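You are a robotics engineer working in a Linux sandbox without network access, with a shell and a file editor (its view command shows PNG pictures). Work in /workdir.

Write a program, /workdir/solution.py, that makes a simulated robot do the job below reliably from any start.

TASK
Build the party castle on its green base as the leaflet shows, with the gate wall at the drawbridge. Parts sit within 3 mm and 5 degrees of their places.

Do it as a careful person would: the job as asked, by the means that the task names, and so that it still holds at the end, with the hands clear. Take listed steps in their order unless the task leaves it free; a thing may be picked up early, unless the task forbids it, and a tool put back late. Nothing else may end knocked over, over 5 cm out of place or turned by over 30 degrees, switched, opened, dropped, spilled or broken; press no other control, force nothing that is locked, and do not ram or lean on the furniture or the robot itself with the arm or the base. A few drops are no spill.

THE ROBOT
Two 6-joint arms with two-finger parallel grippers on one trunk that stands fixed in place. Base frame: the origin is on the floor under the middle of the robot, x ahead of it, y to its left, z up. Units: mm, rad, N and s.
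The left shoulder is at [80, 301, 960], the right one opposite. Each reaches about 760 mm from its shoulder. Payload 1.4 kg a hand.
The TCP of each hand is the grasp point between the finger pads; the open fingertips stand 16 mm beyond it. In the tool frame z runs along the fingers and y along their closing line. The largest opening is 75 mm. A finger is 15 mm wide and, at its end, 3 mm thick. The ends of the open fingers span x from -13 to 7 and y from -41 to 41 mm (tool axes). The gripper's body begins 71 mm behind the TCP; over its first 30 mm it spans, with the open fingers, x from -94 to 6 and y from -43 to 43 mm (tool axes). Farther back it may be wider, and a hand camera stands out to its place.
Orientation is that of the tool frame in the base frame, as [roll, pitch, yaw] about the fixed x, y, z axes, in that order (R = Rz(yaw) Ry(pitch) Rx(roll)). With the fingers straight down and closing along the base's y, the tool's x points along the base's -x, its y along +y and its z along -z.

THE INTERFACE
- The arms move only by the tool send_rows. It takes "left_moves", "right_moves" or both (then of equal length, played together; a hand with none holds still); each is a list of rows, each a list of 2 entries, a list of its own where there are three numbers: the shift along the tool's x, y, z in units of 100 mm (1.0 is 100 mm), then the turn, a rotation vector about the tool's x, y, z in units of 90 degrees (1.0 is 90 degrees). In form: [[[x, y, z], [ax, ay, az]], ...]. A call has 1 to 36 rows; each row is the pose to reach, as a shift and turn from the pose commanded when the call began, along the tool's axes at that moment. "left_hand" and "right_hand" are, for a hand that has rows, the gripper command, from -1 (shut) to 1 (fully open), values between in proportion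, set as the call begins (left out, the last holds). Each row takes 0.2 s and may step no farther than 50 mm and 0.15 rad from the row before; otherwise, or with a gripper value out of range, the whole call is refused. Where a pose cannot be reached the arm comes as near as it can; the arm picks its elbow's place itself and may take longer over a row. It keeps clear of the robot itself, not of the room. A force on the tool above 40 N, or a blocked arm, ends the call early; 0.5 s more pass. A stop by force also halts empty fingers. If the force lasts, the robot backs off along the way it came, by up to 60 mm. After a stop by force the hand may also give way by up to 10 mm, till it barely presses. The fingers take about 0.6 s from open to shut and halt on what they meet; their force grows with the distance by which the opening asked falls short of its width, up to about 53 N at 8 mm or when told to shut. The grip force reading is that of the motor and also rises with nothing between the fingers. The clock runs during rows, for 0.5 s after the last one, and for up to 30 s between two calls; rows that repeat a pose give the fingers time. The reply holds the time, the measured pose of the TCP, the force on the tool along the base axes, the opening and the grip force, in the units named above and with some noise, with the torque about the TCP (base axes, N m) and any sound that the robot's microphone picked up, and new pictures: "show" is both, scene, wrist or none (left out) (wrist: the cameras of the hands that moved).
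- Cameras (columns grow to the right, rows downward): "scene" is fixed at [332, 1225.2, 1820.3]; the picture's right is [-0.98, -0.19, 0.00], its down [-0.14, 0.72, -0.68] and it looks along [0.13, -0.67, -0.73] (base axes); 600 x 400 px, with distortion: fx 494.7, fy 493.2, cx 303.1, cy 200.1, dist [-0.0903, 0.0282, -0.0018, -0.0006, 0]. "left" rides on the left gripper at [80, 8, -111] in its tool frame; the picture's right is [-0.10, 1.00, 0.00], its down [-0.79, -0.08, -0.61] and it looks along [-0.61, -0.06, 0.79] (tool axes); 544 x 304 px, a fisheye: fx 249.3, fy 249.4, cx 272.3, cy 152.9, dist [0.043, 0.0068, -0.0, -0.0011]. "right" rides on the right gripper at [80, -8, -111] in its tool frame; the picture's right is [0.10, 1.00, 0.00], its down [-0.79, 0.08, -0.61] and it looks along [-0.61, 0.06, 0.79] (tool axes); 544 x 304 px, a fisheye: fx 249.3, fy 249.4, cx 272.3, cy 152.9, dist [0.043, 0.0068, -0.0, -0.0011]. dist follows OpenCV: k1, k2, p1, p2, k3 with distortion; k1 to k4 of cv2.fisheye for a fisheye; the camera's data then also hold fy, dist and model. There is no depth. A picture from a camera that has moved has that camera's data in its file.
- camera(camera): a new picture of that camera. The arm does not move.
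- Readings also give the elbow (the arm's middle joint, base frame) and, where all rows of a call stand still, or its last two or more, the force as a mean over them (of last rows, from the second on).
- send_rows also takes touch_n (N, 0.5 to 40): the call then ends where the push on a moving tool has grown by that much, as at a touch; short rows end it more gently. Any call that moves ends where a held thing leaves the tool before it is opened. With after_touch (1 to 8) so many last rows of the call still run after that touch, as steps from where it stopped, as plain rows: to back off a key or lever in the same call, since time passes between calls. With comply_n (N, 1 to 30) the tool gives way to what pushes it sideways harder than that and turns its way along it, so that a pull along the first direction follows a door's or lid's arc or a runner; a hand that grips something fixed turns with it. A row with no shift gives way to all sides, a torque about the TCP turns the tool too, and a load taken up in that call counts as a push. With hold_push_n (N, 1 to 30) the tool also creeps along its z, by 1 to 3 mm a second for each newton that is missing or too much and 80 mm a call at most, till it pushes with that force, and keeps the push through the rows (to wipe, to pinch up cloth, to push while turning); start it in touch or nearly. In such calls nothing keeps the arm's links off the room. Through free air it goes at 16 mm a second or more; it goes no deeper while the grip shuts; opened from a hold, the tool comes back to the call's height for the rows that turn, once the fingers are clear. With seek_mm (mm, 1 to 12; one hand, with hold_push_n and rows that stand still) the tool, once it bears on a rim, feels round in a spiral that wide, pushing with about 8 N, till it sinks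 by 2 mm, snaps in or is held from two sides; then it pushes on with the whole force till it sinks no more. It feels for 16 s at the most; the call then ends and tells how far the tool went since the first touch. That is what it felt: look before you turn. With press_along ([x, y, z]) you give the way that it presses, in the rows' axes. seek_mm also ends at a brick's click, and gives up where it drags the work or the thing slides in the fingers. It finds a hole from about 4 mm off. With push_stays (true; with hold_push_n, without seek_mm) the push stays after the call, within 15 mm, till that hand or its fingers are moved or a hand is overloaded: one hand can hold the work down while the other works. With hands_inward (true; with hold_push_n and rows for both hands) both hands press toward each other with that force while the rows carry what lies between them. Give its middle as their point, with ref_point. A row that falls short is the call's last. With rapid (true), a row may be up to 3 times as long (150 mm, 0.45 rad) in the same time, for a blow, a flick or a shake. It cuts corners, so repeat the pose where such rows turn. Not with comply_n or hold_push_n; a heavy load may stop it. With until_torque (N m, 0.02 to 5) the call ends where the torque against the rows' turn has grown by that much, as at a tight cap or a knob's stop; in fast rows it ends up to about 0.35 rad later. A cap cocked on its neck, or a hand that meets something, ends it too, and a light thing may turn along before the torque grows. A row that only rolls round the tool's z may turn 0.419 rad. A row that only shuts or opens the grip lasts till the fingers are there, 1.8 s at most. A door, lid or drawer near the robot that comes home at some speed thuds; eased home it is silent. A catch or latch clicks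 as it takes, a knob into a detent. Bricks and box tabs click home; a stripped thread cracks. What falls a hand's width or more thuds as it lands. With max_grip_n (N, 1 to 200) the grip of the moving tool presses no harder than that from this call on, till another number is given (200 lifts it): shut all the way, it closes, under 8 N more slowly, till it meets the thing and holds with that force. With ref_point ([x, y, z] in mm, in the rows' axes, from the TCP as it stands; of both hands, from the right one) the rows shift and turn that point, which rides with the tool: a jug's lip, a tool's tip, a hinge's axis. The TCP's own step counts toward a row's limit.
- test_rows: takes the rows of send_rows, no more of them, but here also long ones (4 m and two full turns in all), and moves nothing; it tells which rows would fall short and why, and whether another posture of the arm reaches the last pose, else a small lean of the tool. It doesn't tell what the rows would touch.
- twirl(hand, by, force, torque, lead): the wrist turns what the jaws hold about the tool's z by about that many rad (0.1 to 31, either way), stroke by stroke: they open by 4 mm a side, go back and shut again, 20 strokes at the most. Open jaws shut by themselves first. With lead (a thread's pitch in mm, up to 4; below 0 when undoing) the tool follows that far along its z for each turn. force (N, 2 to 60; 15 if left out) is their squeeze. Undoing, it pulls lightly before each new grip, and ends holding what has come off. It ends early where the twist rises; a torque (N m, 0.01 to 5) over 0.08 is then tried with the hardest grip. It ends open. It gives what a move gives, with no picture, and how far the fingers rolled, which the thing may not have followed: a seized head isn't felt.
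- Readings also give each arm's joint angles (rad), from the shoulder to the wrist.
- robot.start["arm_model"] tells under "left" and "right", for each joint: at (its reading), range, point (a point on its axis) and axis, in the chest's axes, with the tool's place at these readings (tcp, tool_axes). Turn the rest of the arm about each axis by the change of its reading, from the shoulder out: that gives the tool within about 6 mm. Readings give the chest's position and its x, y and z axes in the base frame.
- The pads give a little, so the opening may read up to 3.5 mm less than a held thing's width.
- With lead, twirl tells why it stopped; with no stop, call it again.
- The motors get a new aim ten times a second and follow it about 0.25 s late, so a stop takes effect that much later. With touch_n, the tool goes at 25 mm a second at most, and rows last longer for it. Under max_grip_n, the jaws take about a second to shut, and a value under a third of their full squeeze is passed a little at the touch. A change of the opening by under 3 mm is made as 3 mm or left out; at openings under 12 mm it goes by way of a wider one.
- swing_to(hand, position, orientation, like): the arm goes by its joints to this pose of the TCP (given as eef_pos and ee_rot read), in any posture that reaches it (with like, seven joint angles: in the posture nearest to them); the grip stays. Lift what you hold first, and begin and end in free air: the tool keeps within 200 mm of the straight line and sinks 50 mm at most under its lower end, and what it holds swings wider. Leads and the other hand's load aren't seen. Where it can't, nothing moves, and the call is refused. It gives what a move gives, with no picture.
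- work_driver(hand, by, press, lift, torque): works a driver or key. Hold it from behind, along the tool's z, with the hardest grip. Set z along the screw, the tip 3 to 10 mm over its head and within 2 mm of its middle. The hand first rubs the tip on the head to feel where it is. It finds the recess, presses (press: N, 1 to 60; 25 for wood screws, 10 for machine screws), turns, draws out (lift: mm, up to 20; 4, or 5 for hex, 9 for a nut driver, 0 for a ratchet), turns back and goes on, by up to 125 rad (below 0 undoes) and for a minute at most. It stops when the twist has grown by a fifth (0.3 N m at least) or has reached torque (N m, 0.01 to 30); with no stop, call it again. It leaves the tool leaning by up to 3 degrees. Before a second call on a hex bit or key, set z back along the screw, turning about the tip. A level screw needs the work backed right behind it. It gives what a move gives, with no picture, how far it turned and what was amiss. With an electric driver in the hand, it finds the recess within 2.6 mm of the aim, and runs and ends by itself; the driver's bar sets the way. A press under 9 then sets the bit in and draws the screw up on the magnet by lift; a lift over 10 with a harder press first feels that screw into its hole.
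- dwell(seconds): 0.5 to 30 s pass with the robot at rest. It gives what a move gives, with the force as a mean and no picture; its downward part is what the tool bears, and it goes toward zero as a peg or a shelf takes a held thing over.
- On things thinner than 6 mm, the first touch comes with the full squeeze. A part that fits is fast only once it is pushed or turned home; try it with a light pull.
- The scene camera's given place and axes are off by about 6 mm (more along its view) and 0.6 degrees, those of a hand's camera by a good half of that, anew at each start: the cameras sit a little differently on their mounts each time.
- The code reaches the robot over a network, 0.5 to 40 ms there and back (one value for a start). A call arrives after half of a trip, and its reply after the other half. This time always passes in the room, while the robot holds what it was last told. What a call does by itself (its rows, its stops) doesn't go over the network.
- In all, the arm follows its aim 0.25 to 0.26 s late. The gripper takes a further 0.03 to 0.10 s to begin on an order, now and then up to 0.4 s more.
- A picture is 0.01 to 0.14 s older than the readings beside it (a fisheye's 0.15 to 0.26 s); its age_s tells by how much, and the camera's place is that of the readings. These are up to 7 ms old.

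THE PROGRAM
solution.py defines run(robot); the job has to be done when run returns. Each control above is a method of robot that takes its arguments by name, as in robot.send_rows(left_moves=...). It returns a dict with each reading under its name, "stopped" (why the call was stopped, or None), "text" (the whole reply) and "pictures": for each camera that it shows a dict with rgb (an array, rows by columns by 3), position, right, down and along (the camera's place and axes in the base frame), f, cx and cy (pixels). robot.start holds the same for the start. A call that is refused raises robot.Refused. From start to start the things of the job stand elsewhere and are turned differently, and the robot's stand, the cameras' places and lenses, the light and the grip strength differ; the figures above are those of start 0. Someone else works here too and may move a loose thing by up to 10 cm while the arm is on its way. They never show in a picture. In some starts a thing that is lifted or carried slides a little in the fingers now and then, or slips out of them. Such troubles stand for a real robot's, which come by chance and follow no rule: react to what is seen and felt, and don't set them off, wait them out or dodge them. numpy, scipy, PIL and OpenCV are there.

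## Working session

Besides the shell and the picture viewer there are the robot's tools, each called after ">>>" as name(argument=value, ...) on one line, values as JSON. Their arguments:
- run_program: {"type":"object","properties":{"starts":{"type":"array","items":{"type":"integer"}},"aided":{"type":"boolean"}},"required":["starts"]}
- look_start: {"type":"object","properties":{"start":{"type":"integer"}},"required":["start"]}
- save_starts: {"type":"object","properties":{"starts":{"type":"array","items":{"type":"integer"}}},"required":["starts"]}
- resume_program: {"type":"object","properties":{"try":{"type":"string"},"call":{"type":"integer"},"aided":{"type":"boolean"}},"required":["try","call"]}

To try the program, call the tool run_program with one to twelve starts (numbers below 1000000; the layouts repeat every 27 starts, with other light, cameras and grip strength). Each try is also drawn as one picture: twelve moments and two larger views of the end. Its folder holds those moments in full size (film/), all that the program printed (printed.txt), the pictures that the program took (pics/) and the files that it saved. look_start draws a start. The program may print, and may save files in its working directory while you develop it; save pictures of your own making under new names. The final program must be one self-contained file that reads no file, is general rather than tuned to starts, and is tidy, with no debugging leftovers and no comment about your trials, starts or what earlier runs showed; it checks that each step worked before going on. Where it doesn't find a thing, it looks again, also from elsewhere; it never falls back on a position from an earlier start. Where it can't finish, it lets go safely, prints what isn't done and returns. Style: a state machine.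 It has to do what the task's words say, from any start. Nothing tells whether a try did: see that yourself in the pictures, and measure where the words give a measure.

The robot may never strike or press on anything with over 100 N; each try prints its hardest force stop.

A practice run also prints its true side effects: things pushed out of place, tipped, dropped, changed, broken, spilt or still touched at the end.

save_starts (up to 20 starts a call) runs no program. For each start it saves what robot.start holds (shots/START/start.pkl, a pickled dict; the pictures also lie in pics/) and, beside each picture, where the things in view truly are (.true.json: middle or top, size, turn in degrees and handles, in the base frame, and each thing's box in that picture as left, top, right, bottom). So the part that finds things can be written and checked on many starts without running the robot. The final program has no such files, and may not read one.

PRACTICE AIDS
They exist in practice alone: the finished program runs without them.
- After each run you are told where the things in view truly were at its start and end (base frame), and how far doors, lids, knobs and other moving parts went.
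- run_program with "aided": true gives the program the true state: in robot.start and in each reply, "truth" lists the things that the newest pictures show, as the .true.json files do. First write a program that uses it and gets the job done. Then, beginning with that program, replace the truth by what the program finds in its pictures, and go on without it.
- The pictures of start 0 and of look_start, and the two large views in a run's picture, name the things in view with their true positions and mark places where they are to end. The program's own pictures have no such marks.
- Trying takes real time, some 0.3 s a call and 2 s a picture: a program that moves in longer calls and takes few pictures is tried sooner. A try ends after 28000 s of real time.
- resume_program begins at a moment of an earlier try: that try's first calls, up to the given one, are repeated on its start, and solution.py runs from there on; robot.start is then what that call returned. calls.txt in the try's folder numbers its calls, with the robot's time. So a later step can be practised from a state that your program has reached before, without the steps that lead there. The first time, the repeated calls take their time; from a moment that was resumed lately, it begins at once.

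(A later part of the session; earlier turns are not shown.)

```bash
cd /workdir && cat src/z_builder.py
```

```text
# ---------------------------------------------------------------- the job, state by state

MOST_STEPS, MOST_TROUBLES = 500, 40
MOST_TWIST = 2.4 * DEG  # how far a pennant may point off its way
MOST_TURNS, TURN_STEP = 12, 25 * DEG  # how often it is turned back, and how far at a time
MOST_POSTS = 3  # how many places the watching camera tries before it makes do with a poor view


class Builder(Workshop):
    """The state machine: each state does one step, checks it, and returns the next state.

    prepare > take_stock > choose > approach > grasp > carry > post_observer > line_up > push_home > check_place > choose ...
    A part that can't be put in as it can be taken goes by way of set_down. Doubt about the castle leads to inspect, and any
    trouble to recover. In the end each flag goes through check_flag, and through reach_flag > turn_flag till it points its way.
    """

    def __init__(self, robot):
        super().__init__(robot)
        self.setbacks = (Trouble, robot.Refused, ValueError)  # the last comes of readings that make no sense
        self.troubles = 0
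        self.failures = collections.Counter()  # how often each thing that was tried has gone wrong
        self.calibrated = False
        self.searching = True  # whether parts have to be looked for
        self.doubtful = False  # whether the castle has to be looked over
        self.clues = []  # where parts were last seen that are no longer there
        self.unchecked = []  # the slots whose flags have not yet been seen to point their way
        self.views, self.posts = [], []
        self.slot = self.part = self.take = self.rest = self.origin = self.change = self.excess = None

    @property
    def arm(self):
        return self.take.arm

    @property
    def twist(self):
        """How far the flag in hand points off the way that the leaflet shows."""
        return yaw_of(self.part.stance)

    def run(self, state):
        for _ in range(MOST_STEPS):
            try:
                state = state()
            except self.setbacks as trouble:
                print(f"{state.__name__}: {trouble}")
                self.troubles += 1
                state = self.recover
            if state is None or self.troubles >= MOST_TROUBLES:
                break
        self.finish()

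    # ---- getting to know the table

    def prepare(self):
        for arm in self.arms:
            arm.synchronise()
            arm.grip(FULL_OPENING, 1)
        for arm in self.arms:
            self.park(arm)
        pose = self.find_base()
        if pose is None:
            raise Trouble("the base is not to be seen")
        self.base = Thing("base", pose)
        self.views = self.calibrate()
        if not self.views:
            raise Trouble("the pictures of the base don't agree")
        self.calibrated = True
        return self.take_stock

    def take_stock(self):
        """Looks for the parts that are missing: near where they were last seen, then all over the table."""
        self.fences.append(LOW)
        rounds = [[spot + offset[:2] for spot in self.clues for offset in ring]
                  for ring in ([(0, 0), (40, 40)], circle(110, 0, 5))] * bool(self.clues)
        for spots in rounds + [SURVEY, np.add(SURVEY, (45, -50))]:
            self.views += self.survey(spots)
            self.recognise(self.views)
            if not self.missing():
                break
        self.fence_in()
        self.views, self.clues, self.searching = [], [], False
        return self.choose

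    def forget(self, things):
        """Notes that things are not where they were thought to be."""
        parts = [part for part in self.parts if part in things]
        self.parts = [part for part in self.parts if part not in parts]
        self.placed = {slot: part for slot, part in self.placed.items() if part not in parts}
        self.views, self.clues = [], self.clues + [part.centre[:2] for part in parts]
        self.searching |= bool(parts)
        self.doubtful |= self.base in things
        return self.choose

    def inspect(self):
        """Looks the castle over from several sides; what is not in its place has to be found and put in again."""
        for arm in self.arms:
            self.park(arm)
        views = [view for arm in self.free_arms() for view in self.base_views(arm, 4 // len(self.free_arms()))]
        absent = self.check_castle(views)
        if self.base in absent:
            pose = self.find_base()
            if pose is None:
                raise Trouble("the base is not to be seen")
            change = pose @ inverse(self.base.pose)
            for thing in [self.base, *self.placed.values()]:
                thing.pose = change @ thing.pose
            return self.inspect
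        self.forget(absent)
        self.doubtful, self.unchecked = False, list(FLAGS)
        return self.choose

    # ---- planning

    def open_slots(self):
        """The empty slots of the first step of the leaflet that has any."""
        return next(filter(None, ([slot for slot in step if slot not in self.placed] for step in STEPS)), [])

    def choose(self):
        """Picks the next slot, the part for it and the way to take that."""
        if self.doubtful:
            return self.inspect
        if self.take and self.arm.load:
            return self.carry if self.rest is None else self.set_down
        if self.searching:
            return self.take_stock
        slots = self.open_slots()
        if not slots:
            return self.check_flag if self.unchecked else None
        picks = {part: self.ways_to_take(part) for part in self.loose() if any(slot.kind == part.kind for slot in slots)}
        now, later = {}, {}
        for slot in slots:
            others = [Thing(other.kind, self.base.pose @ other.pose) for other in slots if other is not slot]
            now[slot], later[slot] = (put_options(self.arms, self.obstacles() + more, slot.kind, slot_ways(self.base, slot))
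                                      for more in ([], others))
        pairs = [(slot, part) for slot in slots for part in picks if part.kind == slot.kind and not self.blocked(slot, part)]
        for self.slot, self.part in ranked_jobs(*({(slot, part): rough_cost(picks[part], puts[slot]) for slot, part in pairs}
                                                  for puts in (now, later))):
            plan = (*cheapest(picks[self.part], now[self.slot]), None)
            if plan[0] > HANDLING[self.part.kind].regrasp + 4:
                plan = min(plan, self.staging(picks[self.part], now[self.slot]), key=lambda each: each[0])
            cost, self.take, self.rest = plan
            if np.isfinite(cost):
                return self.approach
        if self.failures[tuple(slots)] < 2:
            self.failures[tuple(slots)] += 1
            self.searching = True
            return self.forget(picks)
        return None

    def ways_to_take(self, part):
        options = pick_options(self.arms, self.obstacles(part), list(self.placed.values()), part, self.lift_for(part))
        for key, take in options.details.items():
            options.costs[key] += 6 * self.failures[part, take.arm, id(take.grasp)]
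        return options

    def lift_for(self, part):
        """How far a part has to rise to be free: more if it is stuck in the castle."""
        inside = (abs(apply(inverse(self.base.pose), part.centre)[:2]) < 100).all()
        return max(LIFT, BASE_TOP + TOWER_TOP + HOVER - part.pose[2, 3]) if inside and part.kind in ("wall", "gate") else LIFT

    def staging(self, pick, put):
        """The best plan by way of up to three set-downs: its cost, the first take and the first pose to set the part down in."""
        best, poses, stages, regrasp = (np.inf, None, None), [], [], pick.handling.regrasp
        if np.isfinite(pick.costs.min() + put.costs.min()):
            for more in filter(None, itertools.islice(self.free_rests(self.part), 20)):
                poses += more
                stages += [put_options(self.arms, self.obstacles(self.part), self.part.kind, [Way(pose, [LIFT], 0.0)]) for pose in more]
                costs = np.array([(stage.costs + pick.handling.costs).ravel() for stage in stages])
                hops = np.array([regrasp + (own + costs).min(1) for own in costs])
                onward = np.array([cheapest(stage, put)[0] for stage in stages])
                for _ in range(2):
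                    onward = np.minimum(onward, (hops + onward).min(1))
                firsts = [cheapest(pick, stage) for stage in stages]
                best = min(((first + regrasp + rest, take, pose) for (first, take), rest, pose in zip(firsts, onward, poses)),
                           key=lambda plan: plan[0])
                if best[0] < 2 * regrasp:
                    break
        return best

    # ---- taking a part

    def approach(self):
        """Looks at the part and its neighbours from above, before the hand goes down among them."""
        arm, part = self.arm, self.part
        part.pose = self.take.pose
        self.park(arm.other)
        near = arm.calibration.backward(backed_off(part.pose @ self.take.tool, BACK_OFF))
        self.views = self.look_from(arm, self.vantages(arm, np.add(circle(65, 0, 8), part.centre), (210, 330),
                                                       lambda postures, eyes: stride(postures, near) - eyes[:, 2], [LOW]))
        absent = self.gone(self.views[0]) if self.views else []
        if absent:
            return self.forget(absent)
        arm.grip(self.take.opening, 3)
        return self.grasp

    def grasp(self):
        """Brings the fingers round the part, looking on the way, shuts them and lifts it."""
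        arm, part, take = self.arm, self.part, self.take
        self.failures[part, arm, id(take.grasp)] += 1
        level = abs(part.pose[2, :3]).max() > 0.9999 and part.kind != "flag"
        belief = Belief(part, spread([5, 5, 2], [0.7 if level else 4] * 2 + [0.1 if "roof" in part.kind else 4]))
        planned, doubts = self.margins(), self.failures[part.kind]
        if self.views:
            self.confirm(part, self.views, belief)
        self.move(arm, arm.calibration.backward(backed_off(part.pose @ take.tool, BACK_OFF)))
        for distance, pace in ((20, 16), (0, 9)):
            self.views.append(arm.look())
            if self.confirm(part, self.views, belief, (10, 5, 2.5, 1.5), 0.58 if doubts < 2 else 0.3) is False and doubts < 4:
                self.failures[part.kind] += 1
                self.back_off(arm)
                return self.forget([part])
            if (self.margins() < np.minimum(planned - (4, 0.02), (8, -0.01))).any():
                self.back_off(arm)
                return self.choose
            arm.line(backed_off(part.pose @ take.tool, distance), pace)
        self.confirm(part, self.views + [arm.look()], belief, (6, 3, 1.5))
        if norm(difference(arm.tool, part.pose @ take.tool)[:3]) > 2.0:
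            arm.trim(part.pose @ take.tool)
        self.views = []
        wedged = take.skew > RACK_PLAY and part.kind in ("wall", "gate")
        arm.grip(0, 7, max_grip_n=HANDLING[part.kind].force)
        if not wedged and not self.holding():
            arm.grip(0, 5)
            if not self.holding():
                raise Trouble(f"the fingers stop at {arm.opening:.1f} mm on the {part.kind}")
        arm.load, arm.release, self.origin = part, min(take.opening, take.grasp.width + 18), arm.tool
        arm.hold = arm.first_hold = squared(inverse(arm.tool) @ part.pose, take.grasp)
        lifted = shifted(self.origin, Z * take.lift)
        arm.line(lifted, 12)
        if wedged:  # the rack tips up with the wall at first, and lets go as that is drawn on
            arm.line(shifted(lifted, (15 + 2 * take.skew / DEG) * part.pose[:3, 2]), 8)
        arm.grip(0, 3)
        self.check_hold()
        self.failures[part, arm, id(take.grasp)] -= 1
        self.failures[part.kind] = 0
        return self.choose

    def margins(self):
        """How far the hand will keep from the castle, and the joints from their limits, as the part is now seen to lie."""
        arm, tool = self.arm, self.part.pose @ self.take.tool
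        postures = arm.calibration.backward(np.array([tool, backed_off(tool, 20), shifted(tool, Z * self.take.lift)]))
        return np.array([berth(arm, list(self.placed.values()), tool[None], self.take.opening)[0],
                         arm.calibration.leeway(postures).min()])

    def holding(self):
        return -3.6 < self.arm.opening - self.take.grasp.width < 1.0

    def check_hold(self):
        """Makes sure that the part is in the fingers; a tower shows the hand's own camera how it sits there."""
        arm, part = self.arm, self.part
        if not self.holding():
            raise Trouble(f"the {part.kind} is not held as it should be")
        if part.kind == "tower":
            self.find_slide(arm, [arm.look()])
            arm.hold = inverse(arm.tool) @ part.pose

    # ---- putting it down to take it anew

    def set_down(self):
        """Puts the held part down as planned, or else on any free spot, or else back where it was taken."""
        arm, part = self.arm, self.part
        self.park(arm.other)
        planned = [] if self.rest is None else [[self.rest]]
        ways = (best_way(arm, self.obstacles(), [Way(pose, [LIFT], 0.0) for pose in poses])
                for poses in itertools.chain(planned, self.free_rests(part)) if poses)
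        way = next(filter(None, ways), None)
        if way:
            self.move(arm, arm.calibration.backward(shifted(way.pose, Z * LIFT) @ inverse(arm.hold)))
            self.check_hold()
            rest, tool = way.pose, way.pose @ inverse(arm.hold)
        else:
            self.failures[part, arm, id(self.take.grasp)] += 1
            rest, tool = self.origin @ arm.first_hold, self.origin
            self.move(arm, arm.calibration.backward(shifted(tool, Z * self.take.lift)))
        arm.line(shifted(tool, -Z * 5), 9)
        self.let_go()
        part.pose = rest
        if self.confirm(part, [arm.look()], Belief(part, spread(4, 3))) is False:
            return self.forget([part])
        self.straighten(part)
        return self.choose

    def let_go(self):
        arm = self.arm
        arm.load = None
        arm.grip(arm.release, 4)
        self.back_off(arm)

    # ---- putting it in its place

    def carry(self):
        """Brings the part over its slot, high enough to be clear even if it has slid down in the fingers."""
        arm, part = self.arm, self.part
        self.park(arm.other)
        slots = [slot for slot in self.open_slots() if slot.kind == part.kind and not self.blocked(slot, part)]
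        for self.slot in sorted(slots, key=lambda slot, planned=self.slot: slot is not planned):
            way = best_way(arm, self.obstacles(), slot_ways(self.base, self.slot))
            if way:
                self.change, self.posts = inverse(self.base.pose @ self.slot.pose) @ way.pose, []
                postures = arm.calibration.backward(np.array([shifted(self.entry(), Z * (HOVER + more)) for more in (20, 10, 0)])
                                                    @ inverse(arm.hold))
                free = (arm.calibration.leeway(postures) > 0.1) & (self.space(arm).clearance(np.nan_to_num(postures)) > SNUG)
                self.move(arm, postures[free.argmax() if free.any() else -1])
                return self.post_observer
        return self.set_down

    def post_observer(self):
        """Brings the other arm's camera to where it sees the part and its slot from the side."""
        arm, part, slot = self.arm, self.part, self.slot
        goal = self.seat(slot) @ self.change
        tools = np.array([shifted(goal, Z * rise) for rise in (0, slot.depth / 2, slot.depth + 2 * HOVER)]) @ inverse(arm.hold)
        postures = arm.calibration.backward(np.array([*tools, backed_off(tools[0], BACK_OFF)]))
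        swept = [body for posture in postures[~np.isnan(postures).any(1)] for body in arm.bodies(posture, arm.release)]
        mouth, hand = self.entry()[:3, 3], arm.bodies()
        facing = unit((arm.camera(arm.joints).pose[:3, 3] - mouth) * [1, 1, 0])
        marks = [self.placed[support] for support in slot.supports] or [self.base]

        def awkwardness(_, eyes):
            ways = unit(eyes - mouth)
            tried = sum(np.maximum(0, 300 - 600 * norm(ways - unit(post - mouth))) for post in self.posts)
            return norm(eyes - mouth) + 200 * abs(ways @ facing) + 300 * abs(ways[..., 2] - 0.55) + tried

        def clarity(posture):
            camera = arm.other.camera(posture)
            counts = [(norm(apply(body.pose, Sighting(camera, body, self.things() + hand + [part]).points) - mouth) < 95).sum()
                      for body in [part, *marks]]
            return 1 / np.mean(1 / (np.array(counts) + 1.0)) / (100 + awkwardness(posture, camera.pose[:3, 3])) ** 2

        arm.other.grip(0, 1, max_grip_n=10)
        found = self.vantages(arm.other, np.add(circle(50, 0, 8), mouth), (170, 400), awkwardness, swept + [Body(goal, part.shape)])
        self.look_from(arm.other, sorted(itertools.islice(found, 40), key=clarity, reverse=True))
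        self.posts.append(arm.other.camera(arm.other.joints).pose[:3, 3])
        return self.line_up

    def entry(self):
        """The held part's pose as it is about to enter its slot."""
        goal = self.seat(self.slot) @ self.change
        return goal @ frame(Z * (self.slot.depth - self.change[2, 3]) / self.change[2, 2])

    def measure(self, free=True):
        """Finds how the held part stands to the castle, with both cameras; tells whether the watching one shows it well.
        While the part is `free` of its slot, it is looked for wherever it may have slid to."""
        arm, part, mount = self.arm, self.part, self.arm.calibration.mount
        if not self.holding():
            raise Trouble(f"the {part.kind} has slipped out")
        views = [arm.look(), arm.other.look()]
        part.pose = arm.tool @ arm.hold
        absent = self.check_castle(views, part)
        self.doubtful |= bool(absent)
        if self.base in absent or any(self.placed[support] in absent for support in self.slot.supports):
            raise Trouble("the castle is not as it was")
        part.pose = expected = views[0].pose @ inverse(mount) @ arm.hold
        if free:
            self.find_slide(arm, views)
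        hold = squared(mount @ inverse(views[0].pose) @ part.pose, self.take.grasp)
        part.pose = views[0].pose @ inverse(mount) @ hold
        doubt = turned_weight(FLAG_HOLD_DOUBT, part.pose) if part.kind == "flag" else turned_weight(HOLD_DOUBT, arm.tool)
        belief = Belief(part, doubt, inverse(mount) @ hold, views[0])
        sightings = self.fit_castle(views, part, belief)
        count, share = agreement([sighting for sighting in sightings if sighting.view is views[1]], part)
        if shown(sightings, part):
            arm.hold = mount @ inverse(views[0].pose) @ part.pose
        else:
            askew, part.pose = shown(sightings, part, 0.5) is False, expected
            if askew and len(self.posts) > 1 and HANDLING[part.kind].sturdy:
                raise Trouble(f"the {part.kind} doesn't sit in the fingers as it should")
        return count >= 15 and share > 0.55 or len(self.posts) >= MOST_POSTS

    def line_up(self):
        """Corrects the hand till a dip of the shoulder would take the part into its slot, and makes that dip."""
        arm, part, handling = self.arm, self.part, HANDLING[self.part.kind]
        chosen, strains = None, []
        if not self.measure():
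            return self.post_observer
        for attempt in range(22):
            if chosen is None:
                joints = arm.calibration.backward(nudge(self.entry(), difference(arm.tool @ arm.hold, part.pose)) @ inverse(arm.hold))
                if not arm.calibration.leeway(joints) > -0.1:
                    break
                arm.shake_to(joints + SHOULDER * HOVER / arm.slopes()[2, 1])
                strains.append(arm.aim - arm.read)
            if not self.measure():
                return self.post_observer
            entry = self.entry()
            angle, pose = arm.dipped(entry[2, 3])
            miss = handling.weights * difference(pose, entry)
            if max(abs(miss[:3] @ entry[:3, :2]).max() + abs(miss[5]), *abs(miss[3:5])) < handling.play * (1 + attempt / 30):
                arm.dip(angle - 4 / arm.slopes()[2, 1])
                self.measure()
                miss = difference(part.pose, self.entry())
                if miss[2] < -1.8 and norm(miss[:2]) < 3.5 and norm(miss[3:5]) < 6 * DEG:
                    return self.push_home
                chosen = None
                continue
            chosen, step = finest_step(handling.weights[:, None] * arm.slopes(), miss, handling.play)
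            if chosen is not None:
                arm.shake(arm.read + step + np.nansum(strains, 0) / (0.5 + np.isfinite(strains).sum(0)), chosen)
                strains.append(np.where(chosen, arm.aim - arm.read, np.nan))
        raise Trouble(f"the {self.slot.name} doesn't go in")

    def push_home(self):
        """Lowers the part into its slot; once it is well in, it may be left to slide the rest by its own weight."""
        arm, part, slot, short = self.arm, self.part, self.slot, self.change[2, 3]
        rest = (slot.depth - short) * (0.8 if slot in FLAGS else 0.5)  # a flag that is pulled back may take its roof along
        for beyond, near in ((3, rest if short > 1 else 1.5), (3, rest if slot in FLAGS else 2.5), (6, rest)):
            goal = self.seat(slot) @ self.change @ frame(-Z * beyond)
            arm.line(nudge(arm.tool, difference(goal @ inverse(arm.hold), part.pose @ inverse(arm.hold))), 10)
            self.measure(free=False)
            if part.pose[2, 3] < (self.seat(slot) @ self.change)[2, 3] + near:
                self.let_go()
                return self.check_place
        raise Trouble(f"the {slot.name} sticks")

    def check_place(self):
        """Looks at the part with the hand drawn back; it counts as placed only if it is seen to be home."""
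        arm, part, slot = self.arm, self.part, self.slot
        views = [arm.look(), arm.other.look()]
        seat = self.seat(slot)
        part.pose = nearest_like(seat @ standing(0, 0, 0, yaw_of(self.change)), part.kind, seat)
        part.stance = slot.pose
        self.doubtful |= bool(self.check_castle(views, part))
        if slot in FLAGS:
            self.find_twist(slot, part, views)
        sightings = [each for each in self.fit_castle(views, part, Belief(part, spread(2, 3))) if each.body is part]
        if shown(sightings, part) is False:
            self.doubtful = True
            return self.forget([part])
        middle = Z * np.mean([*(point[2] for each in sightings for point in each.points[each.found]), part.shape.centre[2]])
        miss = apply(part.pose, middle) - apply(self.seat(slot), middle)
        if miss[2] > 2.3 or norm(miss[:2]) > 4 or lean_of(part.pose) > (12 if slot in FLAGS else 7) * DEG:
            raise Trouble(f"the {slot.name} is not home")
        self.placed[slot] = part
        self.doubtful |= not self.open_slots()
        return self.choose

    # ---- turning a flag

    def check_flag(self):
        """Measures which way the next flag points, with the nearer arm's camera, and with the other's too if that is unclear."""
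        self.slot, views = self.unchecked[0], []
        flag = self.part = self.placed[self.slot]
        for arm in sorted(self.arms, key=lambda arm: norm(flag.centre - hub(arm.sign))):
            views += self.flag_views(arm, flag)
            if self.look_at_flag(views) > 0.7 and len(views) > 1:
                break
        if abs(self.twist) > MOST_TWIST and self.failures[self.slot] < MOST_TURNS:
            return self.reach_flag
        self.unchecked.remove(self.slot)
        return self.choose

    def look_at_flag(self, views):
        """Finds how the flag stands; returns the share of its edges that the pictures show there."""
        self.doubtful |= bool(self.check_castle(views, self.part))
        if self.doubtful:
            raise Trouble("the castle is not as it was")
        return self.find_twist(self.slot, self.part, views)

    def reach_flag(self):
        """Brings the open fingers round the pennant of a flag that points the wrong way."""
        self.failures[self.slot] += 1
        flag, self.excess = self.part, self.twist / math.ceil(abs(self.twist) / TURN_STEP)
        take = way_to_turn(self.arms, self.obstacles(flag), flag, self.excess, 4 * max(0, self.failures[self.slot] - 5))
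        if take is None:
            raise Trouble(f"the {self.slot.name} is out of reach")
        self.take, arm, tool = take, take.arm, take.pose @ take.tool
        self.park(arm.other)
        arm.release = FULL_OPENING
        arm.grip(FULL_OPENING, 3)
        self.move(arm, arm.calibration.backward(backed_off(tool, BACK_OFF)))
        arm.line(nudge(tool, difference(arm.tool, self.watch_flag())), 10)
        return self.turn_flag

    def watch_flag(self):
        """Finds how the flag stands; returns the tool's pose as the castle shows it."""
        views = [self.arm.look()]
        self.look_at_flag(views)
        return views[0].pose @ inverse(self.arm.calibration.mount)

    def turn_flag(self):
        """Closes one finger against the pennant, a little farther each time, till that has turned as planned."""
        arm, flag, side, lag = self.arm, self.part, np.sign(self.excess), -2.0
        tool = self.watch_flag()
        aim = self.twist - self.excess  # how the way that it is to point looks from here
        unclear = abs(aim - yaw_of(inverse(self.base.pose) @ self.take.pose)) > 12 * DEG
        for share in (0.6, 0.8, 0.9, 1, 1, 1, 1):
            goal = flag.pose @ turn(Z, share * (aim - self.twist))
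            width = touching(tool, goal, side) - lag
            if side * (self.twist - aim) < MOST_TWIST / 2 or unclear or not width > 12:
                break
            for opening in (width + 5, width, FULL_OPENING):
                arm.grip(opening, 4, max_grip_n=3)
            flag.pose, flag.stance = goal, inverse(self.base.pose) @ goal
            tool = self.watch_flag()
            lag = touching(tool, flag.pose, side) - width
        self.let_go()
        return self.choose

    # ---- when things go wrong, and the end

    def recover(self):
        """Gets the hands clear, and goes on from what they hold."""
        if not self.calibrated:
            return self.prepare
        if self.take is None:
            return self.choose
        arm, part = self.arm, self.part
        if arm.load:
            arm.grip(0, 4)
            if not self.holding():
                self.let_go()
                self.doubtful = bool(self.placed)
                return self.forget([part])
            self.try_move(arm.other, arm.other.parked)
            self.rise(arm)
            self.failures[part] += 1
            if self.failures[part] % 3 == 0 and HANDLING[part.kind].sturdy:
                self.failures[part, arm, id(self.take.grasp)] += 1
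                return self.set_down
        elif part.distance(arm.tool[None, :3, 3])[0] < 25:
            arm.release = self.take.opening
            self.let_go()
        return self.choose

    def finish(self):
        """Puts down what is still held, takes the hands away and reports."""
        steps = [self.set_down] * bool(self.take and self.arm.load) + [functools.partial(self.park, arm) for arm in self.arms]
        for step in steps:
            try:
                step()
            except self.setbacks as trouble:
                print(f"finish: {trouble}")
        undone = [slot.name for step in STEPS for slot in step
                  if slot not in self.placed or abs(yaw_of(inverse(slot.pose) @ self.placed[slot].stance)) > 5 * DEG]
        print("Not done: " + ", ".join(undone) if undone else "The castle is built.")


def run(robot):
    builder = Builder(robot)
    builder.run(builder.prepare)
```

```bash
cd /workdir && cat src/y_workshop.py
```

```text
# ---------------------------------------------------------------- the robot at its table

KIT = collections.Counter(slot.kind for step in STEPS for slot in step)
LOW = Body(np.eye(4), Shape([box((170, 1500), (-1500, 1500), (600, 852))]))  # where things not yet seen may stand
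FAR = Body(np.eye(4), Shape([box((560, 1500), (-1500, 1500), (600, 1500))]))
ASIDE = Body(np.eye(4), Shape([box((-500, 250), (690, 1500), (600, 1090))]))  # where a chair may stand before the table
# The wall behind the table and the furniture beyond its right end, in the frame of the rack.
BEYOND = Shape([box((450, 1500), (-1500, 1500), (-100, 800)), box((170, 1500), (-1500, -242), (-100, 800))])
SURVEY = [(260, 300), (260, 560), (440, 600), (450, 330), (640, 590), (650, 360), (560, 470), (330, 440),
          (270, -180), (280, -400), (460, -420), (460, -200), (650, -350), (620, -160), (370, -300)]
FAINT = 0.45  # the least share of its edges that a thing has to show to count as found
CAMERA_DOUBT = spread(3, 0.7)
HOLD_DOUBT, SLIDE_DOUBT = spread([1.5, 0.3, 1.5], [0.6, 2.5, 0.6]), spread([3, 0.5, 3], [1.2, 5, 1.2])
FLAG_HOLD_DOUBT = spread([1.5, 0.8, 1.5], [1.0, 2.5, 2.0])  # a flag can turn on its pole between the pads
IN_PLACE = spread([0.5, 0.5, 0.3], [0.6, 0.6, 1.5])
FLAG_LEAN = frame(Z * FLAG_DEPTH / 2) @ turn(Y, 3.4 * DEG) @ frame(-Z * FLAG_DEPTH / 2)  # its pennant tips it in its hole


def turned_weight(weight, pose):
    """A weight matrix given along a pose's axes, along the outer axes."""
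    axes = np.kron(np.eye(2), pose[:3, :3])
    return axes @ weight @ axes.T


class Workshop:
    """Both arms, what is known of the things round them, and the moves and looks that every step is made of."""

    def __init__(self, robot):
        self.arms = [Arm(robot, side) for side in SIDES]
        self.arms[0].other, self.arms[1].other = self.arms[::-1]
        self.chance = np.random.default_rng(0)
        self.base = None
        self.parts = []
        self.placed = {}  # the part in each slot that is filled
        self.fixtures = []
        self.fences = [LOW, FAR, ASIDE]

    # ---- what is where

    def things(self):
        held = [arm.load for arm in self.arms]
        return [thing for thing in [self.base, *self.parts] if thing and thing not in held]

    def free_arms(self):
        return [arm for arm in self.arms if not arm.load]

    def loose(self):
        return [part for part in self.things()[1:] if part not in self.placed.values()]

    def missing(self):
        return KIT - collections.Counter(part.kind for part in self.parts)

    def obstacles(self, without=None):
        lowered = [Body(shifted(fixture.pose, -Z * TOUCH), fixture.shape) for fixture in self.fixtures]
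        return [TABLE_TOP, *self.fences, *lowered, *(thing for thing in self.things() if thing is not without)]

    def fence_in(self):
        """Fences off the room round the table, as what has been found on it shows where that stands."""
        fixtures = {fixture.kind: fixture.pose for fixture in self.fixtures}
        edge = min(body.corners[:, 1].min() for body in self.things() + self.fixtures)
        front = min(body.corners[:, 0].min() for body in [self.base, *self.fixtures]) - 80
        rack = fixtures.get("rack", standing(390, edge + 215, TABLE))
        self.fences = [Body(standing(*rack[:3, 3], wrap(yaw_of(rack), math.pi)), BEYOND), Body(frame(X * (front - 250)), ASIDE.shape)]
        if "leaflet" not in fixtures:
            self.fences.append(Body(frame(X * 120), FAR.shape))

    def ground(self, points, margin=0.0):
        """The height of the table, board or base under each point; with a margin, points near an edge count as beyond it."""
        heights = np.full(len(points), TABLE)
        for body in [self.base, *(fixture for fixture in self.fixtures if fixture.kind in HOLDERS)]:
            half = body.shape.solids[0].corners.max(0)[:2]
            inside = (abs(apply(inverse(body.pose), points)[:, :2]) < half - margin).all(1)
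            heights[inside] = BASE_TOP if body is self.base else TABLE + BOARD_HEIGHT
        return heights

    def straighten(self, part):
        """Takes the small errors out of a loose part's pose that show in how it rests."""
        axes, doubt = ((part.pose @ inverse(FLAG_LEAN))[:3, :3], 12) if part.kind == "flag" else (part.pose[:3, :3], 5)
        nearest = axes[:, abs(axes[2]).argmax()] * np.sign(axes[2, abs(axes[2]).argmax()])
        if nearest[2] > math.cos(doubt * DEG):
            middle = np.mean(LOOKS[part.kind].corners, 0)
            part.pose = nudge(part.pose @ frame(middle), np.concatenate([np.zeros(3), cross(nearest, Z)])) @ frame(-middle)
        corners = part.corners
        part.pose = shifted(part.pose, Z * np.clip((self.ground(corners, 5) - corners[:, 2]).max(), 0, 6))

    def seat(self, slot):
        """Where a part has to go, as the parts that are to hold it stand."""
        pose = self.base.pose @ slot.pose
        if not slot.supports:
            return pose
        mouth, spots, moved = pose[:3, 3] + Z * slot.depth, [], []
        for support in slot.supports:
            due = self.base.pose @ support.pose
            spots.append(mouth + 0.73 * (due[:3, 3] - mouth) * [1, 1, 0])
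            moved.append(apply(self.placed[support].pose @ inverse(due), spots[-1]))
        twist = cross(unit(spots[-1] - spots[0]), unit(moved[-1] - moved[0])) * Z
        return nudge(pose, np.concatenate([np.mean(moved, 0) - np.mean(spots, 0), twist]))

    def blocked(self, slot, part):
        """Whether another loose part is in a part's way into a slot."""
        skin = apply(self.seat(slot), part_balls(part.shape)[..., :3].reshape(-1, 3))
        return any(other.distance(skin + Z * rise).min() < 0 for other in self.loose() if other is not part for rise in (0, slot.depth))

    def free_rests(self, part):
        """Poses in which a part could be set down on flat, free spots, the roomiest spot first."""
        grid = np.array(list(itertools.product(np.arange(200.0, 640, 15), np.arange(-480.0, 640, 15), [TABLE])))
        outline = ConvexHull(np.vstack([body.corners for body in self.fixtures + self.things()])[:, :2]).equations
        grid = grid[(grid[:, :2] @ outline[:, :2].T + outline[:, 2]).max(1) < -40]
        grid[:, 2] = self.ground(grid)
        flat = np.all([self.ground(grid + offset) == grid[:, 2] for offset in circle(42, 0, 12)], 0)
        grid = grid[flat & (grid[:, 2] < BASE_TOP)]
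        room = np.min([body.distance(grid + Z * 16) for body in self.things() + self.fences if body is not part]
                      + [np.where(height > 12, np.inf, height) for height in (body.distance(grid + Z * 16) + 6 for body in self.fixtures)], 0)
        merit = np.minimum(room, 110) - 0.25 * np.min([abs(norm((grid - hub(sign))[:, :2]) - 390) for sign in SIDES.values()], 0)
        merit[room < 48] = -np.inf
        while len(grid) and np.isfinite(merit.max()):
            spot = grid[merit.argmax()]
            merit[norm(grid - spot) < 60] = -np.inf
            rests = [resting(part.kind, lean) for lean, _ in HANDLING[part.kind].rests]
            poses = [standing(*spot, yaw * DEG) @ shifted(rest, -apply(rest, part.shape.centre) * [1, 1, 0])
                     for rest, (_, yaw) in zip(rests, HANDLING[part.kind].rests)]
            skin = part_balls(part.shape)[..., :3].reshape(-1, 3)
            yield [pose for pose in poses if min(body.distance(apply(pose, skin) + Z * 10).min()
                                                 for body in self.obstacles(part)) > 9]

    # ---- moving

    def space(self, arm, more=()):
        """Everything that an arm has to keep clear of as things stand."""
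        other = arm.other.bodies() + ([arm.other.load] if arm.other.load else [])
        return Space(arm, [*self.obstacles(), *other, *more], arm.opening, arm.load and Body(arm.hold, arm.load.shape))

    def try_move(self, arm, posture):
        """Takes an arm to a posture, if that is within its reach and there is a free way."""
        if arm.calibration.leeway(posture) < -0.1:
            return False
        if arm.adrift:
            arm.synchronise()
        found = route(self.space(arm), arm.joints, posture, self.chance)
        if found:
            arm.follow(found[0], np.clip(10 + found[1], 14, 44))
            arm.adrift |= (abs(arm.aim - arm.read) > 3 * DRAG).any()
        return bool(found)

    def move(self, arm, posture):
        if not self.try_move(arm, posture):
            raise Trouble(f"no free way for the {arm.side} arm")

    def rise(self, arm):
        """Lifts a hand straight up, as far as it needs to come free with what it holds."""
        tools, postures = arm.within_reach(shifted(arm.tool, Z * 128))
        best = self.space(arm).clearance(postures, 9.0).argmax()
        if best:
            arm.line(tools[best], 12)

    def back_off(self, arm):
        """Draws the fingers away from a part, half upward and half back; at the limit of its reach, in the way that is left."""
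        tool = arm.tool
        goals = [backed_off(tool, BACK_OFF), shifted(tool, Z * BACK_OFF), tool @ frame(-Z * BACK_OFF)]
        tools = max((arm.within_reach(goal)[0] for goal in goals), key=lambda tools: min(len(tools), 10))
        if len(tools) > 1:
            arm.line(tools[-1], 14)

    def park(self, arm):
        """Takes an arm to its place at the side; if it is hemmed in, the other arm gives way first."""
        if stride(arm.parked, arm.joints) > 30:
            if not self.try_move(arm, arm.parked):
                self.rise(arm)
                self.try_move(arm.other, arm.other.parked)
                self.move(arm, arm.parked)
            arm.synchronise()

    # ---- looking

    def vantages(self, arm, points, distances, cost, more=()):
        """Free postures that have the points in the picture, in the order of cost(postures, eyes)."""
        postures, eyes = lookouts(arm, np.mean(points, 0), *distances, self.chance)
        space, order, room = self.space(arm, more), np.argsort(cost(postures, eyes)), ROOMY + 20 * bool(more)
        for first in range(0, len(order), 40):
            batch = postures[order[first:first + 40]]
            for posture in batch[space.clearance(batch, room) >= room]:
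                if arm.camera(posture).unhidden(points, () if more else arm.other.bodies()).mean() > 0.85:
                    yield posture

    def look_from(self, arm, postures):
        """A picture from the first of some postures that the arm can get to, in a list; or an empty list."""
        for posture in itertools.islice(postures, 3):
            if self.try_move(arm, posture):
                return [arm.look()]
        return []

    def look_down(self, arm, spot, radius, distances):
        """A picture of a spot from as steeply above as the arm conveniently can."""
        return self.look_from(arm, self.vantages(arm, np.add(circle(radius, 0, 8), spot), distances, lambda postures, eyes: (
            0.25 * stride(postures, arm.joints) + 400 * np.arccos(unit(eyes - spot)[:, 2]))))

    def find_base(self):
        for (x, y), arm in itertools.product([(440, 55), (520, 150), (360, -50), (400, 200), (520, -80)], self.free_arms()):
            views = self.look_down(arm, (x, y, BASE_TOP), 150, (400, 470))
            pose = spot_base(views[0]) if views else None
            self.park(arm)
            if pose is not None:
                return pose
        return None

    def base_views(self, arm, count):
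        """Pictures of the base and what stands on it, from postures as unlike one another as can be."""
        taken, views = [arm.joints], []
        top = max(thing.corners[:, 2].max() for thing in [self.base, *self.placed.values()]) - BASE_TOP
        rim = apply(self.base.pose, circle(90, 0.3 * top, 8) + circle(90, top, 8))
        for _ in range(count):
            views += self.look_from(arm, self.vantages(arm, rim, np.add((170, 380), top / 2), lambda postures, eyes: (
                0.2 * stride(postures, taken[-1]) - np.min([stride(postures, earlier) for earlier in taken], 0))))
            taken.append(arm.joints)
        self.park(arm)
        return views

    def flag_views(self, arm, flag):
        """Pictures slantwise onto either face of a flag's pennant, which show best where that points."""
        middle, views = apply(flag.pose, (14, 0, FLAG_HEIGHT - 14)), []

        def awkwardness(side, postures, eyes):
            ahead, aside, up = (unit(eyes - middle) @ flag.pose[:3, :3]).T
            return 0.1 * stride(postures, arm.joints) + 600 * abs(aside - side / 2) + 200 * np.maximum(0, -ahead) - 100 * up

        self.park(arm.other)
        for side in (-1, 1):
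            views += self.look_from(arm, self.vantages(arm, np.add(circle(45, 0, 8), middle), (170, 270),
                                                       functools.partial(awkwardness, side)))
        return views

    def calibrate(self):
        """Finds where each camera sits from its view of the fingers, and each arm's errors from views of the base.
        Returns the pictures, if enough of them agree."""
        views = []
        for arm in self.arms:
            own = self.base_views(arm, 12)
            first, fingers = own[0], Body(np.eye(4), hand_shape(round(arm.opening)))
            screens = first.screens
            for view in own:
                view.pose, view.screens, view.gripper = arm.given_mount, [], Body(frame((0, 0, -1000)), fingers.shape)
            fit(own[:8], [fingers], [Belief(first, spread(3, 0.35))]
                + [Belief(view, spread(0.001, 0.001), np.eye(4), first) for view in own[1:8]], reaches=(12, 8, 4, 2, 1.5))
            arm.calibration.mount = first.pose
            for view in own:
                view.screens, view.gripper = screens, arm.gripper()
            views += own
        for reaches in ((25, 15, 8, 4, 2, 1.5), (12, 8, 4, 2, 1.5), (8, 4, 2, 1.5)):
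            fixes = []
            for view in views:
                view.pose = view.arm.calibration.camera(view.read, view.strain)
                sightings, covariances = fit([view], [self.base], [Belief(view, spread(15, 4))], reaches=reaches)
                count, share = agreement(sightings, self.base)
                if count > 150 and share > 0.7:
                    fixes.append(base_fix(view.arm.calibration, view, self.base, covariances[view]))
            if not fixes:
                return []
            misses = calibrate([arm.calibration for arm in self.arms], fixes, self.base)
        for view in views:
            view.pose = view.arm.calibration.camera(view.read, view.strain)
        agreed = [sum(miss < 8 for fix, miss in zip(fixes, misses) if fix.calibration is arm.calibration) for arm in self.arms]
        return views if min(agreed) >= 7 else []

    def survey(self, spots):
        """Pictures of spots on the table, each by the arm on its side."""
        views = []
        for arm in self.arms:
            own = [(x, y, TABLE + 40) for x, y in spots if (y - 40) * arm.sign > 0]
            if own:
                self.park(arm.other)
                if arm.opening > 3:  # the fingers may still stand round something
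                    self.park(arm)
                arm.grip(0, 1, max_grip_n=10)
            for spot in own:
                views += self.look_down(arm, spot, 80, (270, 400))
        return views

    def recognise(self, views):
        """Adds the parts and fixtures that are not yet known and that the pictures show: first the parts that show clearly."""
        kinds = ("leaflet", "gate", "rack", "wall", "blue roof", "purple roof", "tower", "flag", "stand")
        for least, kind in itertools.product((0.62, FAINT), kinds):
            known = self.things() + self.fixtures
            if kind in FIXTURES and not any(fixture.kind == kind for fixture in self.fixtures):
                self.fixtures += search(kind, 1, views, known, FAINT)
            elif self.missing()[kind]:
                self.parts += search(kind, self.missing()[kind], views, known, least)
        for part in self.loose():
            self.straighten(part)

    def confirm(self, thing, views, belief, reaches=(16, 10, 5, 2.5, 1.5), least=0.3):
        """Fits a thing to pictures, as the last of them has it. It keeps its pose if it is not there, or (None) if
        they can't tell."""
        before, earlier = thing.pose, [copy.copy(view) for view in views[:-1]]
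        beliefs = [belief] + [Belief(view, spread(1.5, 0.3)) for view in earlier]
        sightings = fit(earlier + views[-1:], [thing], beliefs, self.things() + self.fixtures, reaches)[0]
        verdict = shown(sightings[-1:], thing, least)
        if not verdict:
            thing.pose = before
        return verdict

    def best_fit(self, part, starts, views, weight, enough):
        """Puts a part where it fits the pictures best: where it is thought to be, or else near one of some other poses.
        Returns the share of its edges that are found there; the search ends where that is `enough`."""
        fits, expected = [], part.pose
        for part.pose in [expected, *starts]:
            sightings = fit(views, [part], [Belief(part, weight)], self.things(), (8, 4, 2, 1.5))[0]
            count, total = sum(each.agreeing() for each in sightings), sum(len(each.points) for each in sightings)
            surprise = 10 * bool(fits) + np.minimum(20, norm(difference(part.pose, expected).reshape(2, 3)) / (1, DEG)).sum()
            fits.append((1.8 * count - 0.8 * total - surprise, part.pose, count / max(1, total)))
            if agreement(sightings[-1:], part)[1] > enough:
                break
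        _, part.pose, share = max(fits, key=lambda entry: entry[0])
        return share

    def find_slide(self, arm, views):
        """Looks for the held part wherever it may have slid to since it was taken."""
        tool = arm.load.pose @ inverse(arm.hold)
        closing, pads = tool[:3, 1], tool @ frame(Z * 6)
        starts = [shifted(pads @ turn(Y, angle * DEG) @ frame(-Z * 6) @ arm.first_hold, distance * (closing * closing[2] - Z))
                  for angle in (0, -10, 10, -20, 20) for distance in (0, 7, -7, 14, 21, 28, 35, 42)]
        self.best_fit(arm.load, starts, views, turned_weight(SLIDE_DOUBT, tool), 0.72)

    def find_twist(self, slot, flag, views):
        """Looks for a flag in its roof whichever way its pennant may point, and notes how it stands."""
        seat = self.seat(slot)
        flag.pose, *starts = (standing(*seat[:3, 3], yaw_of(flag.pose) + angle * DEG) @ FLAG_LEAN
                              for angle in sorted(range(-180, 180, 12), key=abs))
        share = self.best_fit(flag, starts, views, spread(0.7, [1.5, 1.5, 6]), 0.85)
        flag.stance = inverse(self.base.pose) @ flag.pose
        return share

    def gone(self, view):
        """The loose things that a picture should show and doesn't."""
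        absent = []
        for part in self.loose() + [self.base] * (not self.placed):
            pose, middle = part.pose, np.mean(LOOKS[part.kind].corners, 0)
            if norm(part.centre - view.pose[:3, 3]) < 420 and view.shows(part.corners).mean() > 0.6:
                verdict = self.confirm(part, [view], Belief(part, spread(5, 4)))
                if verdict is False or norm(apply(part.pose, middle) - apply(pose, middle)) > 14:
                    absent.append(part)
                part.pose = pose
        return absent

    def castle_beliefs(self, views):
        """What is known of the cameras, the base and the parts on it before they are fitted to pictures."""
        base = self.base
        return ([Belief(view, CAMERA_DOUBT) for view in views] + [Belief(base, spread([2, 2, 0.05], [0.05, 0.05, 0.7]))]
                + [Belief(part, IN_PLACE, part.stance, base) for part in self.placed.values()])

    def fit_castle(self, views, part=None, belief=None):
        """Fits the cameras and the castle to pictures, and then a part too if its belief is given; returns the sightings."""
        built, beliefs = [self.base, *self.placed.values()], self.castle_beliefs(views)
        others = [*self.things(), *self.fixtures, *([part] if part else [])]
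        if belief:
            return fit(views, built + [part], beliefs + [belief], others, (6, 3, 2, 1.5))[0]
        return fit(views, built, beliefs, others, (16, 8, 4, 2))[0]

    def check_castle(self, views, part=None):
        """Fits the cameras and the castle to pictures; returns the pieces of it that they should show and don't."""
        sightings = self.fit_castle(views, part)
        unsure = [(slot, flag) for slot, flag in self.placed.items() if slot in FLAGS and shown(sightings, flag) is False]
        for slot, flag in unsure:
            self.find_twist(slot, flag, views)
        if unsure:
            sightings = self.fit_castle(views, part)
        return [body for body in [self.base, *self.placed.values()] if shown(sightings, body) is False]
```

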